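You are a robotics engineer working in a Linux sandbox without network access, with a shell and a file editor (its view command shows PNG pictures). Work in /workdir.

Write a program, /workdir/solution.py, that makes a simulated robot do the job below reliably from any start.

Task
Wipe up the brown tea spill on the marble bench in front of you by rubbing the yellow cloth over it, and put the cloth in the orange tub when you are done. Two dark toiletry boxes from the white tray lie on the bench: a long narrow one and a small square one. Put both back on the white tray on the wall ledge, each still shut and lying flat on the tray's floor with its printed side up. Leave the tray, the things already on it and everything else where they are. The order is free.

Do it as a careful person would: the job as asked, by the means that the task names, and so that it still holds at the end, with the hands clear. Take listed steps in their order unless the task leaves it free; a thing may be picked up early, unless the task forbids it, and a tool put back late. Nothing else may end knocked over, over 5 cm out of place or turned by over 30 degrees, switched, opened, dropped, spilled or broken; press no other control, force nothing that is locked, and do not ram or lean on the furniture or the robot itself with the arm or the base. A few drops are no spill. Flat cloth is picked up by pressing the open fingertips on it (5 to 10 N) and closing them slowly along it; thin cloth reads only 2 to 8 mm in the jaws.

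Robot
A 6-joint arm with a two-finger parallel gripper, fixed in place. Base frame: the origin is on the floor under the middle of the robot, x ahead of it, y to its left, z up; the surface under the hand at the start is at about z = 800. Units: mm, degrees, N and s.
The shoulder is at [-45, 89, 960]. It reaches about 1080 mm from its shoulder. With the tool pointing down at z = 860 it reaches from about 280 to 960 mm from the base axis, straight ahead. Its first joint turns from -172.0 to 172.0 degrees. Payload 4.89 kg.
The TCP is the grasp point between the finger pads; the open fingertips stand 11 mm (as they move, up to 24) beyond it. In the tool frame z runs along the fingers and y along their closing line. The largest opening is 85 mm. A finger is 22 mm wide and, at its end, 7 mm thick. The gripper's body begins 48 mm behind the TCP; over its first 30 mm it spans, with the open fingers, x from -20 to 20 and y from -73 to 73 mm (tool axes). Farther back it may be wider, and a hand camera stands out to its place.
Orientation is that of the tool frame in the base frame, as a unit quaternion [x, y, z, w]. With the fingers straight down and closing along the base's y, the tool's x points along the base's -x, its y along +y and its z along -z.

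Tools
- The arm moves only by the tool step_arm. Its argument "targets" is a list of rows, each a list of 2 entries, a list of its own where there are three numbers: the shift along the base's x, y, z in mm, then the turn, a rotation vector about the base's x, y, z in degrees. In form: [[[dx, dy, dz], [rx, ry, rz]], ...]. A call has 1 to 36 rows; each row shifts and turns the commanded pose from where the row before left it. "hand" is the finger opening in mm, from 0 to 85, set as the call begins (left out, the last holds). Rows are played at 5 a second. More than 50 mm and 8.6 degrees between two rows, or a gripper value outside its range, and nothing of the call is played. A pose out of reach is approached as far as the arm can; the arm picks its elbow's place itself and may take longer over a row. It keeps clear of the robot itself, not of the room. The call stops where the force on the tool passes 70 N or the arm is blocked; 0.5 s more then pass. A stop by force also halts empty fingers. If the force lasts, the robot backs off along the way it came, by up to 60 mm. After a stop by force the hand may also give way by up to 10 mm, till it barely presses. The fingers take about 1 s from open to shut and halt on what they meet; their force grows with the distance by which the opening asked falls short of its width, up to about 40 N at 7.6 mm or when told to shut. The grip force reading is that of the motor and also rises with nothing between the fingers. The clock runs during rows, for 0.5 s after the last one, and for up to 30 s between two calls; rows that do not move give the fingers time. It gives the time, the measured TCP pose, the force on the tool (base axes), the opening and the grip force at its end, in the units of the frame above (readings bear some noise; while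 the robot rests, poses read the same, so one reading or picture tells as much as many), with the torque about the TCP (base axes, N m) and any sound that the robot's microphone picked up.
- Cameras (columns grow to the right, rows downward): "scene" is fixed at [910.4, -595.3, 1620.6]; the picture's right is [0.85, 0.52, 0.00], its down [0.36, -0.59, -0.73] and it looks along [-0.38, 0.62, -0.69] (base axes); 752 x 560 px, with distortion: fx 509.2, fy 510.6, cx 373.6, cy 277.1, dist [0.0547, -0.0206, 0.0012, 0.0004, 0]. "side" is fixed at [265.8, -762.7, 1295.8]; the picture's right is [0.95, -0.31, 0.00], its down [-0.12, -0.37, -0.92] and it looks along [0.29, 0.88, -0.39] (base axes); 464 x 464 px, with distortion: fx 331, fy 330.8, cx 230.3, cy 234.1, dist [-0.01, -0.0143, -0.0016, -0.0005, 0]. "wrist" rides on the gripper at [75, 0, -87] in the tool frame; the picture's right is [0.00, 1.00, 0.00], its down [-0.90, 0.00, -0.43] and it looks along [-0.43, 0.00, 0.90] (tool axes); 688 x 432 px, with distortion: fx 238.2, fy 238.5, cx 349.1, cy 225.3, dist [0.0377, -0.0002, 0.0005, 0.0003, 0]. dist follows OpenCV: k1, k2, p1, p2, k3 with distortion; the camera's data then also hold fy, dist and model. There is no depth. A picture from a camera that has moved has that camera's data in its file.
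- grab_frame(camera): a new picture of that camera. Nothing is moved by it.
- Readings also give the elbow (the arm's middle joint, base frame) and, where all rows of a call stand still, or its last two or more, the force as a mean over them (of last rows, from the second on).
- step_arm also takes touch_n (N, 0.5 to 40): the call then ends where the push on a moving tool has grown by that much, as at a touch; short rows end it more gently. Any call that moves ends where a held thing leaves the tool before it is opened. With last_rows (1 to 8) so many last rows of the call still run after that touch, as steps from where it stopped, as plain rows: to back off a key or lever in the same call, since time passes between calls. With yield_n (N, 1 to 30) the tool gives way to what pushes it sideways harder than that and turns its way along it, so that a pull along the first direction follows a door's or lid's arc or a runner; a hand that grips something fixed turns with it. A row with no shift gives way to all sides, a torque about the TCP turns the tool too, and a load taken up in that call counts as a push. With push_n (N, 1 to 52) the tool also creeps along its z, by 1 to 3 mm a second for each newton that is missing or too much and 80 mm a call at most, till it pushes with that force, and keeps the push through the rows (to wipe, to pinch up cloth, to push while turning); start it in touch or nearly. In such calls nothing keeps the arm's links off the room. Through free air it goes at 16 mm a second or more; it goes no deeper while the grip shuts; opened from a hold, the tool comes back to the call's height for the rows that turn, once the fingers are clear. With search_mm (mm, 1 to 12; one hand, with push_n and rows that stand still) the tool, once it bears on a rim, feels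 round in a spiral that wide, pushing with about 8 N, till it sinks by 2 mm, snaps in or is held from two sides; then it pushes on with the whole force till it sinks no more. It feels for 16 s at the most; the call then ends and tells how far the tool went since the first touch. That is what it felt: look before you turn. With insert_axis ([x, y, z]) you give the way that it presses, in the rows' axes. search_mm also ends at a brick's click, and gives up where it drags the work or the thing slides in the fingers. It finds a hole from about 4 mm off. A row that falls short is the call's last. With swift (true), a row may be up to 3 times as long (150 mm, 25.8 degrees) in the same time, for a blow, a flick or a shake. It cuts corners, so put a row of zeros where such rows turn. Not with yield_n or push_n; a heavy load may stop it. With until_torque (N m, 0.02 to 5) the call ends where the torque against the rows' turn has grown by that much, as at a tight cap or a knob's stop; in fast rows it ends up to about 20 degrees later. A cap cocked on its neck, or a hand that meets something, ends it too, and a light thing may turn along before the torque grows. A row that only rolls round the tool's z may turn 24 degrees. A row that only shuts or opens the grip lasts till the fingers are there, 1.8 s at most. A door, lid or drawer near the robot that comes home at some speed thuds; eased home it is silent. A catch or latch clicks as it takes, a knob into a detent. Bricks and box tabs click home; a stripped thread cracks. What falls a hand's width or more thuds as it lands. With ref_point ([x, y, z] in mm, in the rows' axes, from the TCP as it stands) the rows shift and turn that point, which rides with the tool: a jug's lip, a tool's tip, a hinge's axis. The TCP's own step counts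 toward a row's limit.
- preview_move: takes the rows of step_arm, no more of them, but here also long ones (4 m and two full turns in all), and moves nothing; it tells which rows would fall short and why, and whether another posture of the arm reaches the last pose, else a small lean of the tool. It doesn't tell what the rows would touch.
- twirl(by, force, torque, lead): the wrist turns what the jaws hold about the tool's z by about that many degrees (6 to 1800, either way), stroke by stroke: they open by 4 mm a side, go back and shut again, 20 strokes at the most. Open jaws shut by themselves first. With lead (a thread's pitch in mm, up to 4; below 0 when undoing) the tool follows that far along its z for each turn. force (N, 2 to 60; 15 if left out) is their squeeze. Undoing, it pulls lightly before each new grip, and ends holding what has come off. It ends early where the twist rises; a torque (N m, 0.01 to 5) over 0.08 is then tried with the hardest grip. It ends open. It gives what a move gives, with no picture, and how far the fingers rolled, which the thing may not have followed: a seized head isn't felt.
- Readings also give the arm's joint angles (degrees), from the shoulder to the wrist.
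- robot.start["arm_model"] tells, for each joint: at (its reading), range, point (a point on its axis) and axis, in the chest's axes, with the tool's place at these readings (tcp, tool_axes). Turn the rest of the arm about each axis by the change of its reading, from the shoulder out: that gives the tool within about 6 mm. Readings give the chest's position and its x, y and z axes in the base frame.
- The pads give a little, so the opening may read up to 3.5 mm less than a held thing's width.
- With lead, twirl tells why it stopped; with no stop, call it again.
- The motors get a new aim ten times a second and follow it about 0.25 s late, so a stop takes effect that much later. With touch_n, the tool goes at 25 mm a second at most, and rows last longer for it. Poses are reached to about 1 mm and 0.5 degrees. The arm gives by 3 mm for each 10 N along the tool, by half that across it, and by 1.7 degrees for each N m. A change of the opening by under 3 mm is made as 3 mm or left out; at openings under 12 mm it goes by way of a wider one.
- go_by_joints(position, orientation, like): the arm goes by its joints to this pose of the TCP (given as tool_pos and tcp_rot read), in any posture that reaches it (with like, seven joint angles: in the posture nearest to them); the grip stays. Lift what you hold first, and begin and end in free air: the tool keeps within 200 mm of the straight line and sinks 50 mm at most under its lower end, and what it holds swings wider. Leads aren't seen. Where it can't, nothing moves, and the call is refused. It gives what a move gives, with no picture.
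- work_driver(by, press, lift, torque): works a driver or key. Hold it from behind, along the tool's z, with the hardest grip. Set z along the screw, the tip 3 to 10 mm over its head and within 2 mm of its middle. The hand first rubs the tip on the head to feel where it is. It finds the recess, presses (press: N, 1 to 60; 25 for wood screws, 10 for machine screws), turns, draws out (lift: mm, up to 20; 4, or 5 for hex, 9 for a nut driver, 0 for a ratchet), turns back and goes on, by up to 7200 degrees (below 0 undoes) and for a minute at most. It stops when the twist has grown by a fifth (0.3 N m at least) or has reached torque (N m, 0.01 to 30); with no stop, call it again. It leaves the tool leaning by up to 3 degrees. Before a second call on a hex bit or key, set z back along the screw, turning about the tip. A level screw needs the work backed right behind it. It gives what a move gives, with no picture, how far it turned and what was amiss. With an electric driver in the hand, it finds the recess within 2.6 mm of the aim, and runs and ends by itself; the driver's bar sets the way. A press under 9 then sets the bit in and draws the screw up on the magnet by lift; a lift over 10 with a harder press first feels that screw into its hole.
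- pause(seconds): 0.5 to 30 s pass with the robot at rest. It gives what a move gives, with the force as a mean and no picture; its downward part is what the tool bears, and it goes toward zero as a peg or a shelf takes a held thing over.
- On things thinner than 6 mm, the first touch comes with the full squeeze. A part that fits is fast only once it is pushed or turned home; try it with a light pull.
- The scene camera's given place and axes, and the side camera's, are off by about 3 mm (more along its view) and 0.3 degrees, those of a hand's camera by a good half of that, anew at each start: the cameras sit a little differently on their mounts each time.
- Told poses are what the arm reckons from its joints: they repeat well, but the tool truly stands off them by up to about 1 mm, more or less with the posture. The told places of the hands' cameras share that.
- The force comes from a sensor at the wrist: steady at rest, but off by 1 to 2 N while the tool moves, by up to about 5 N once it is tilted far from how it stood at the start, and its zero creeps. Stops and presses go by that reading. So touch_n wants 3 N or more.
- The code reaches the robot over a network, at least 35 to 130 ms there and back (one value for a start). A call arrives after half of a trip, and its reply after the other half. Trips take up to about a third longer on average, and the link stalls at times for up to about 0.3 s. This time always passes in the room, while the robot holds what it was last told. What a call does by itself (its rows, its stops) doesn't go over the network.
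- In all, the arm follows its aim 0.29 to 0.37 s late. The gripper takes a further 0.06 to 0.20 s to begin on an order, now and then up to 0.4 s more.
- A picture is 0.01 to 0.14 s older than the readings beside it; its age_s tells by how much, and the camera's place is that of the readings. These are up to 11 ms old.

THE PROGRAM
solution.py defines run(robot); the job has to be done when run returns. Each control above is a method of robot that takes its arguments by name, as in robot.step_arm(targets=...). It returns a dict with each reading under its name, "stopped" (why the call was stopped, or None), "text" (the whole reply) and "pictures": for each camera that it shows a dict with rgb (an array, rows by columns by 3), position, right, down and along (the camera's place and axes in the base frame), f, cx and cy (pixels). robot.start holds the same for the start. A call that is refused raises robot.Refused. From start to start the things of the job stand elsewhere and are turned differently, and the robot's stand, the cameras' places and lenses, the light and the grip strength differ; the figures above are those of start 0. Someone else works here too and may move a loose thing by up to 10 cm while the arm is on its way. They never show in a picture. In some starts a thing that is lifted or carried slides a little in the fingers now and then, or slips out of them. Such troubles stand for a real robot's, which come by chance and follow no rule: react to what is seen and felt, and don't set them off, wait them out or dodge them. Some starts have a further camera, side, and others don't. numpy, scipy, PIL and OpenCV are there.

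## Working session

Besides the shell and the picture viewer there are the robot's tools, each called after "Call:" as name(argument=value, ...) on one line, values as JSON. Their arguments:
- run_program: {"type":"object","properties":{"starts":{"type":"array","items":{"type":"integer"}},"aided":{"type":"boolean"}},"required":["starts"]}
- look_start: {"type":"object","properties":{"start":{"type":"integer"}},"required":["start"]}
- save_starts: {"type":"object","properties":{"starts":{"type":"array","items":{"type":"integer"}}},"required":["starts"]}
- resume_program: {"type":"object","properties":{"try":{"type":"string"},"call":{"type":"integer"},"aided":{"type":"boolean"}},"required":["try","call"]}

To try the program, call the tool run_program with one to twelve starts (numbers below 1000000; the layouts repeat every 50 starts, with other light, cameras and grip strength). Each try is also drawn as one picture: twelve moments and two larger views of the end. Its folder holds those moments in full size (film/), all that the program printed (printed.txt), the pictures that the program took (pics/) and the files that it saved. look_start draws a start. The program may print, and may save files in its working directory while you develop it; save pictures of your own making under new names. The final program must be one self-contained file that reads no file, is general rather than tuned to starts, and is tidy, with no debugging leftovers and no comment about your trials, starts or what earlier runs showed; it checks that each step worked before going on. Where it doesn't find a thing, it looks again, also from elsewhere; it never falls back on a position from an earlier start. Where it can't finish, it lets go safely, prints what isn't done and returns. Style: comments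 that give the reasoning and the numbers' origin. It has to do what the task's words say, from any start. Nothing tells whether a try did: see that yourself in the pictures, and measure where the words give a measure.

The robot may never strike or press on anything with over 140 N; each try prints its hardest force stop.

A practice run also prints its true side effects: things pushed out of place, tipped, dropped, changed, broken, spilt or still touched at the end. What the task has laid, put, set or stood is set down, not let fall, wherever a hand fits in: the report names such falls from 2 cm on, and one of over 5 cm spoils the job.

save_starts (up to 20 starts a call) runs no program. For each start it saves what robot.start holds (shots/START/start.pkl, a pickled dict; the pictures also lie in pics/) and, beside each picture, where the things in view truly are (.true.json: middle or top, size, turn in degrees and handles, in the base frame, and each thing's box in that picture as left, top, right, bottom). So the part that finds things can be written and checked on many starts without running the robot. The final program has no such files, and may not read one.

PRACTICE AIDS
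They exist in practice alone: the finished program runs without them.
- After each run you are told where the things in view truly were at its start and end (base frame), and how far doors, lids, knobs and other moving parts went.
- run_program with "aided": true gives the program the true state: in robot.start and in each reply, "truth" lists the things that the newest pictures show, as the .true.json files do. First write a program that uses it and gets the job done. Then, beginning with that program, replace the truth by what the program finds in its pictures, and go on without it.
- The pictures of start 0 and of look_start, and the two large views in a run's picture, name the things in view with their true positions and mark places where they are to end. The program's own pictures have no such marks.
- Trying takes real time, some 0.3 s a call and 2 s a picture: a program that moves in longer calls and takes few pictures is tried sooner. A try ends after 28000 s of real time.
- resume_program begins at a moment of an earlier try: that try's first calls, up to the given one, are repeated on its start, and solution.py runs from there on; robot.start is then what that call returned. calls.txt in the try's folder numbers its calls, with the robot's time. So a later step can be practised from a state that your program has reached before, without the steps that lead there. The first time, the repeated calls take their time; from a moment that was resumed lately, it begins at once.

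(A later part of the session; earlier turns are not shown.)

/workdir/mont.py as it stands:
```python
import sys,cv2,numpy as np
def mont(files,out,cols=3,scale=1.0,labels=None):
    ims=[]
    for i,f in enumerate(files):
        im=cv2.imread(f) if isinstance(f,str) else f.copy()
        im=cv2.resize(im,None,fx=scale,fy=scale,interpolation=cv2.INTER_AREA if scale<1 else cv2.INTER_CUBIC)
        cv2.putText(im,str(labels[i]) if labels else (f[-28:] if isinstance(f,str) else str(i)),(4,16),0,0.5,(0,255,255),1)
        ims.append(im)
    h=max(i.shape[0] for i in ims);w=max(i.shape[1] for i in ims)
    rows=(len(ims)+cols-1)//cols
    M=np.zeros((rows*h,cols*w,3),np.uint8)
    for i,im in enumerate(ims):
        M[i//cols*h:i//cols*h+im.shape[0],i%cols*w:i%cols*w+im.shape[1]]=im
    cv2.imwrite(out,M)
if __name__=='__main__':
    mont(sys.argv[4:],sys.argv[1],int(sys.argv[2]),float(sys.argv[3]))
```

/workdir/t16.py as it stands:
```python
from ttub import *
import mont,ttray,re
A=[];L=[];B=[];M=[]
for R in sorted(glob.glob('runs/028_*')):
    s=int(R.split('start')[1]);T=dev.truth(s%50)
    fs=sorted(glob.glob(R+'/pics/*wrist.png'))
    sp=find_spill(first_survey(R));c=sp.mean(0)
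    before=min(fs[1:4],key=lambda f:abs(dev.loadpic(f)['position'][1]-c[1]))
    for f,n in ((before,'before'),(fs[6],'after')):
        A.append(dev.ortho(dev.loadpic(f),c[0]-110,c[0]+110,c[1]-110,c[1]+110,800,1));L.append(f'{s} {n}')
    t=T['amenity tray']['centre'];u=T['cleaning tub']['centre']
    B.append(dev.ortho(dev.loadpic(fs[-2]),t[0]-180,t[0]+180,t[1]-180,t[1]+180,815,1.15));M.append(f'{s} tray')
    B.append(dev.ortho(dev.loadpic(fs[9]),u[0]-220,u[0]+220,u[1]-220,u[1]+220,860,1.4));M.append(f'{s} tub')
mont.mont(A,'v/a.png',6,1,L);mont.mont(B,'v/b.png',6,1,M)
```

View /workdir/v/a.png

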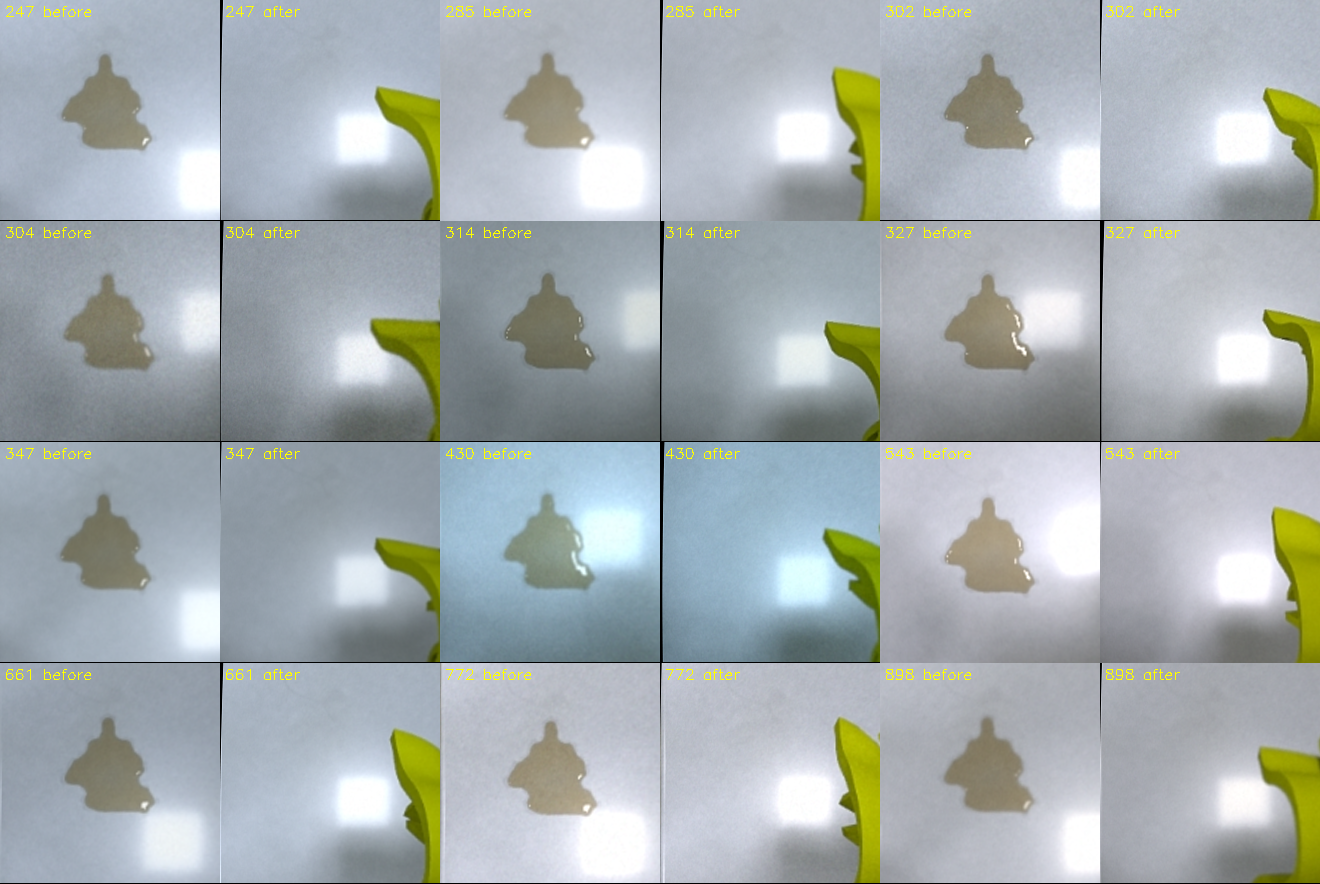

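View /workdir/v/b.png

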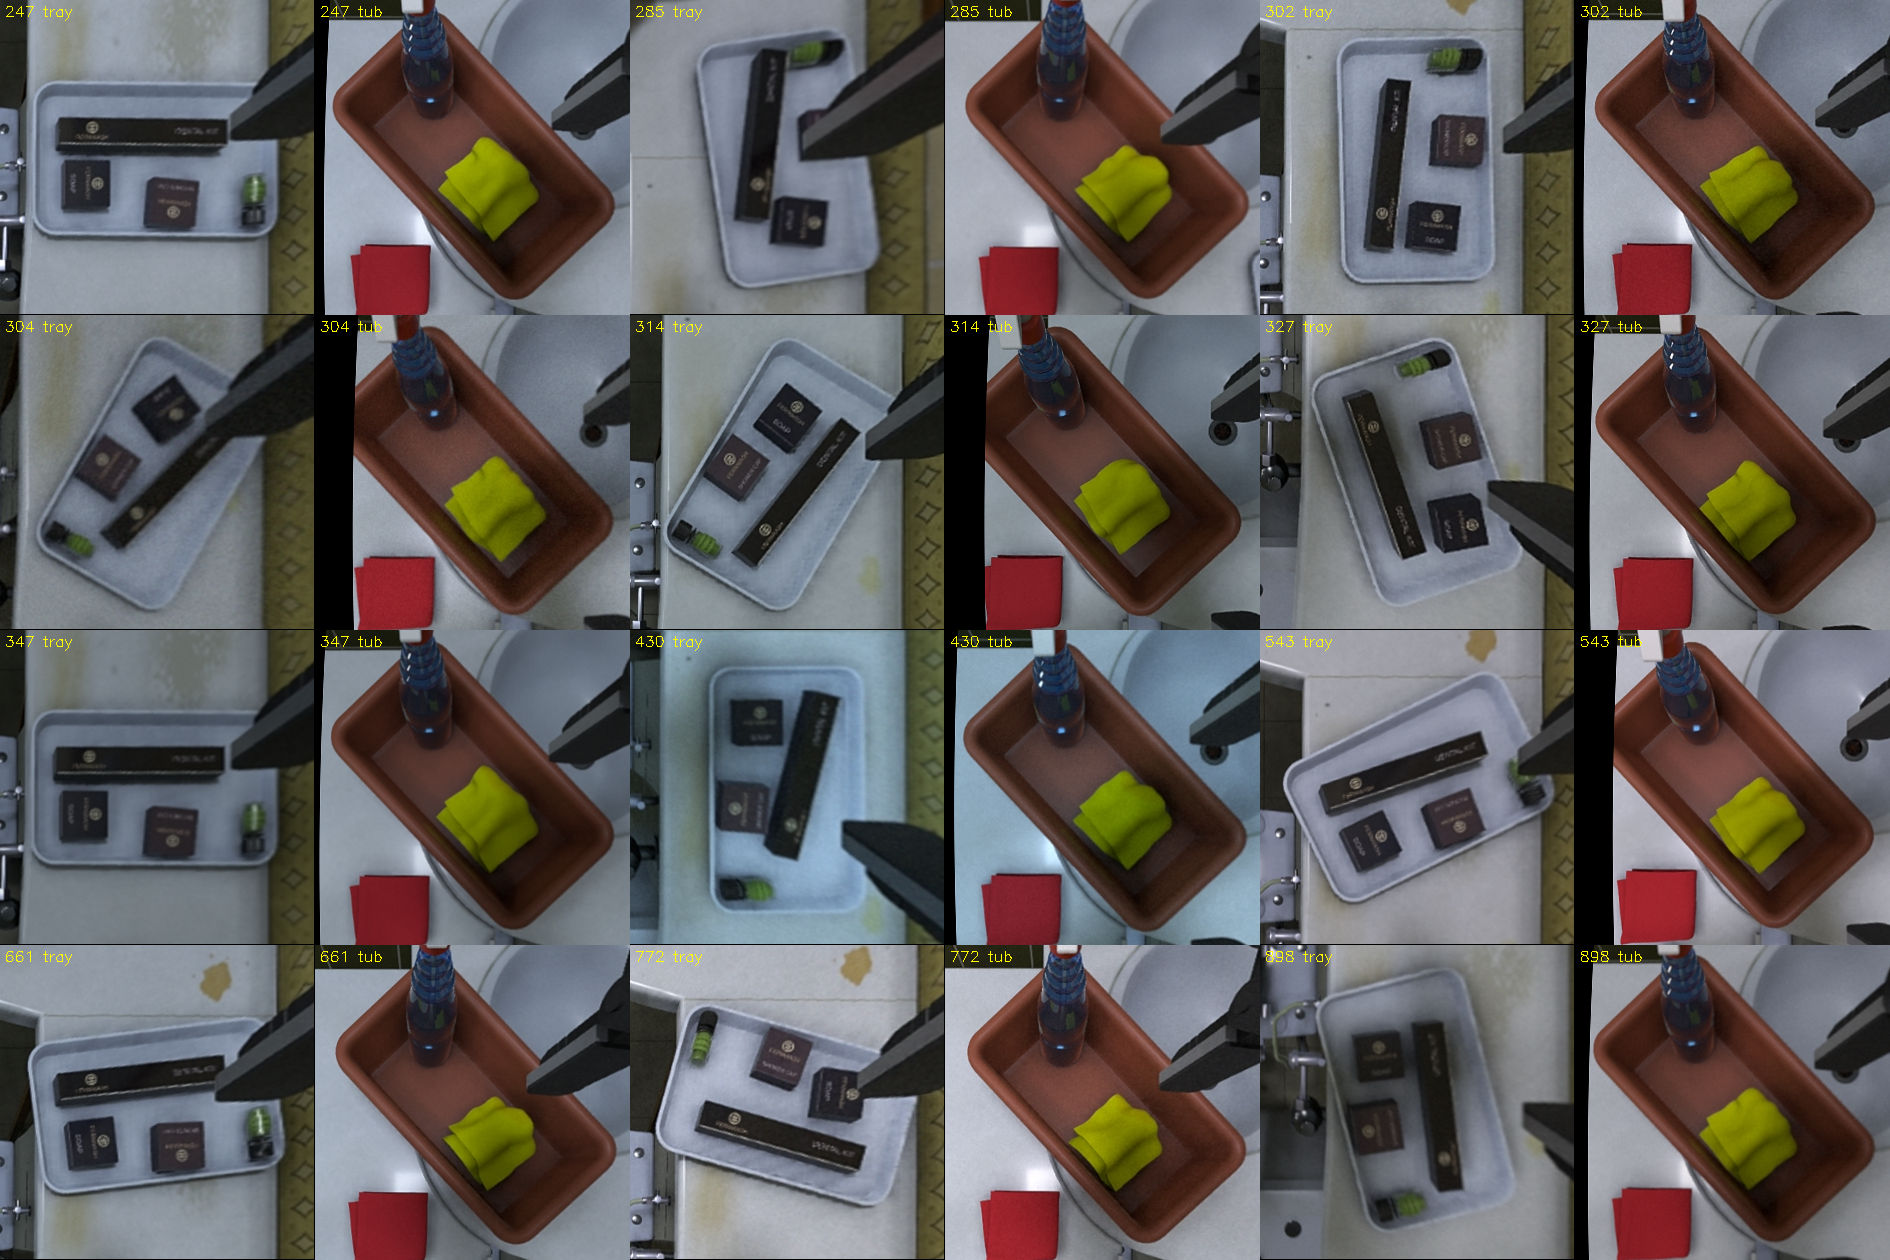

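```bash
cd /workdir && sed -i "s/((before,'before'),(fs\[6\],'after'))/((fs[7],'after, view 2'),)/" t16.py && python t16.py
```

```text
(no output)
```

View /workdir/v/a.png

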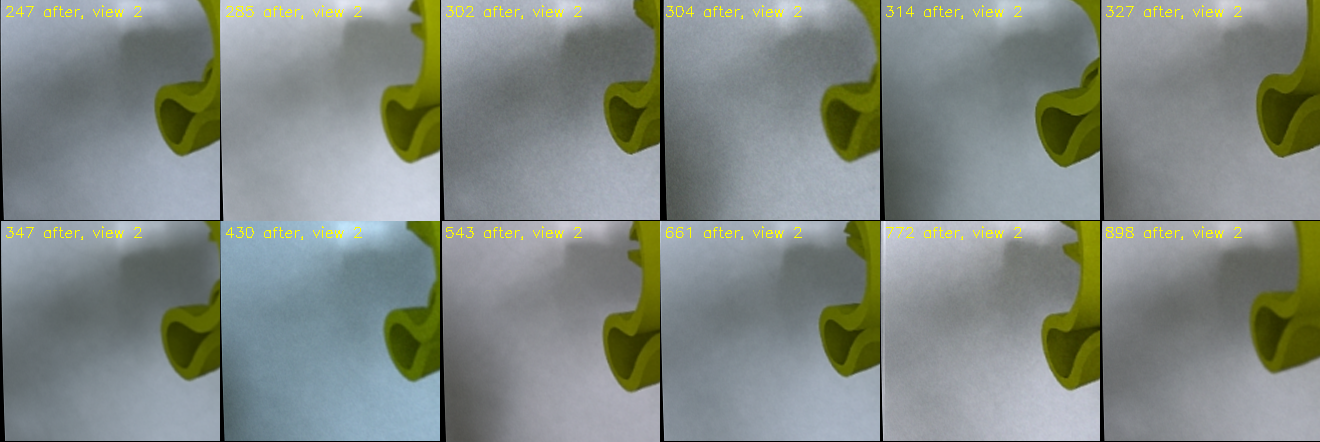

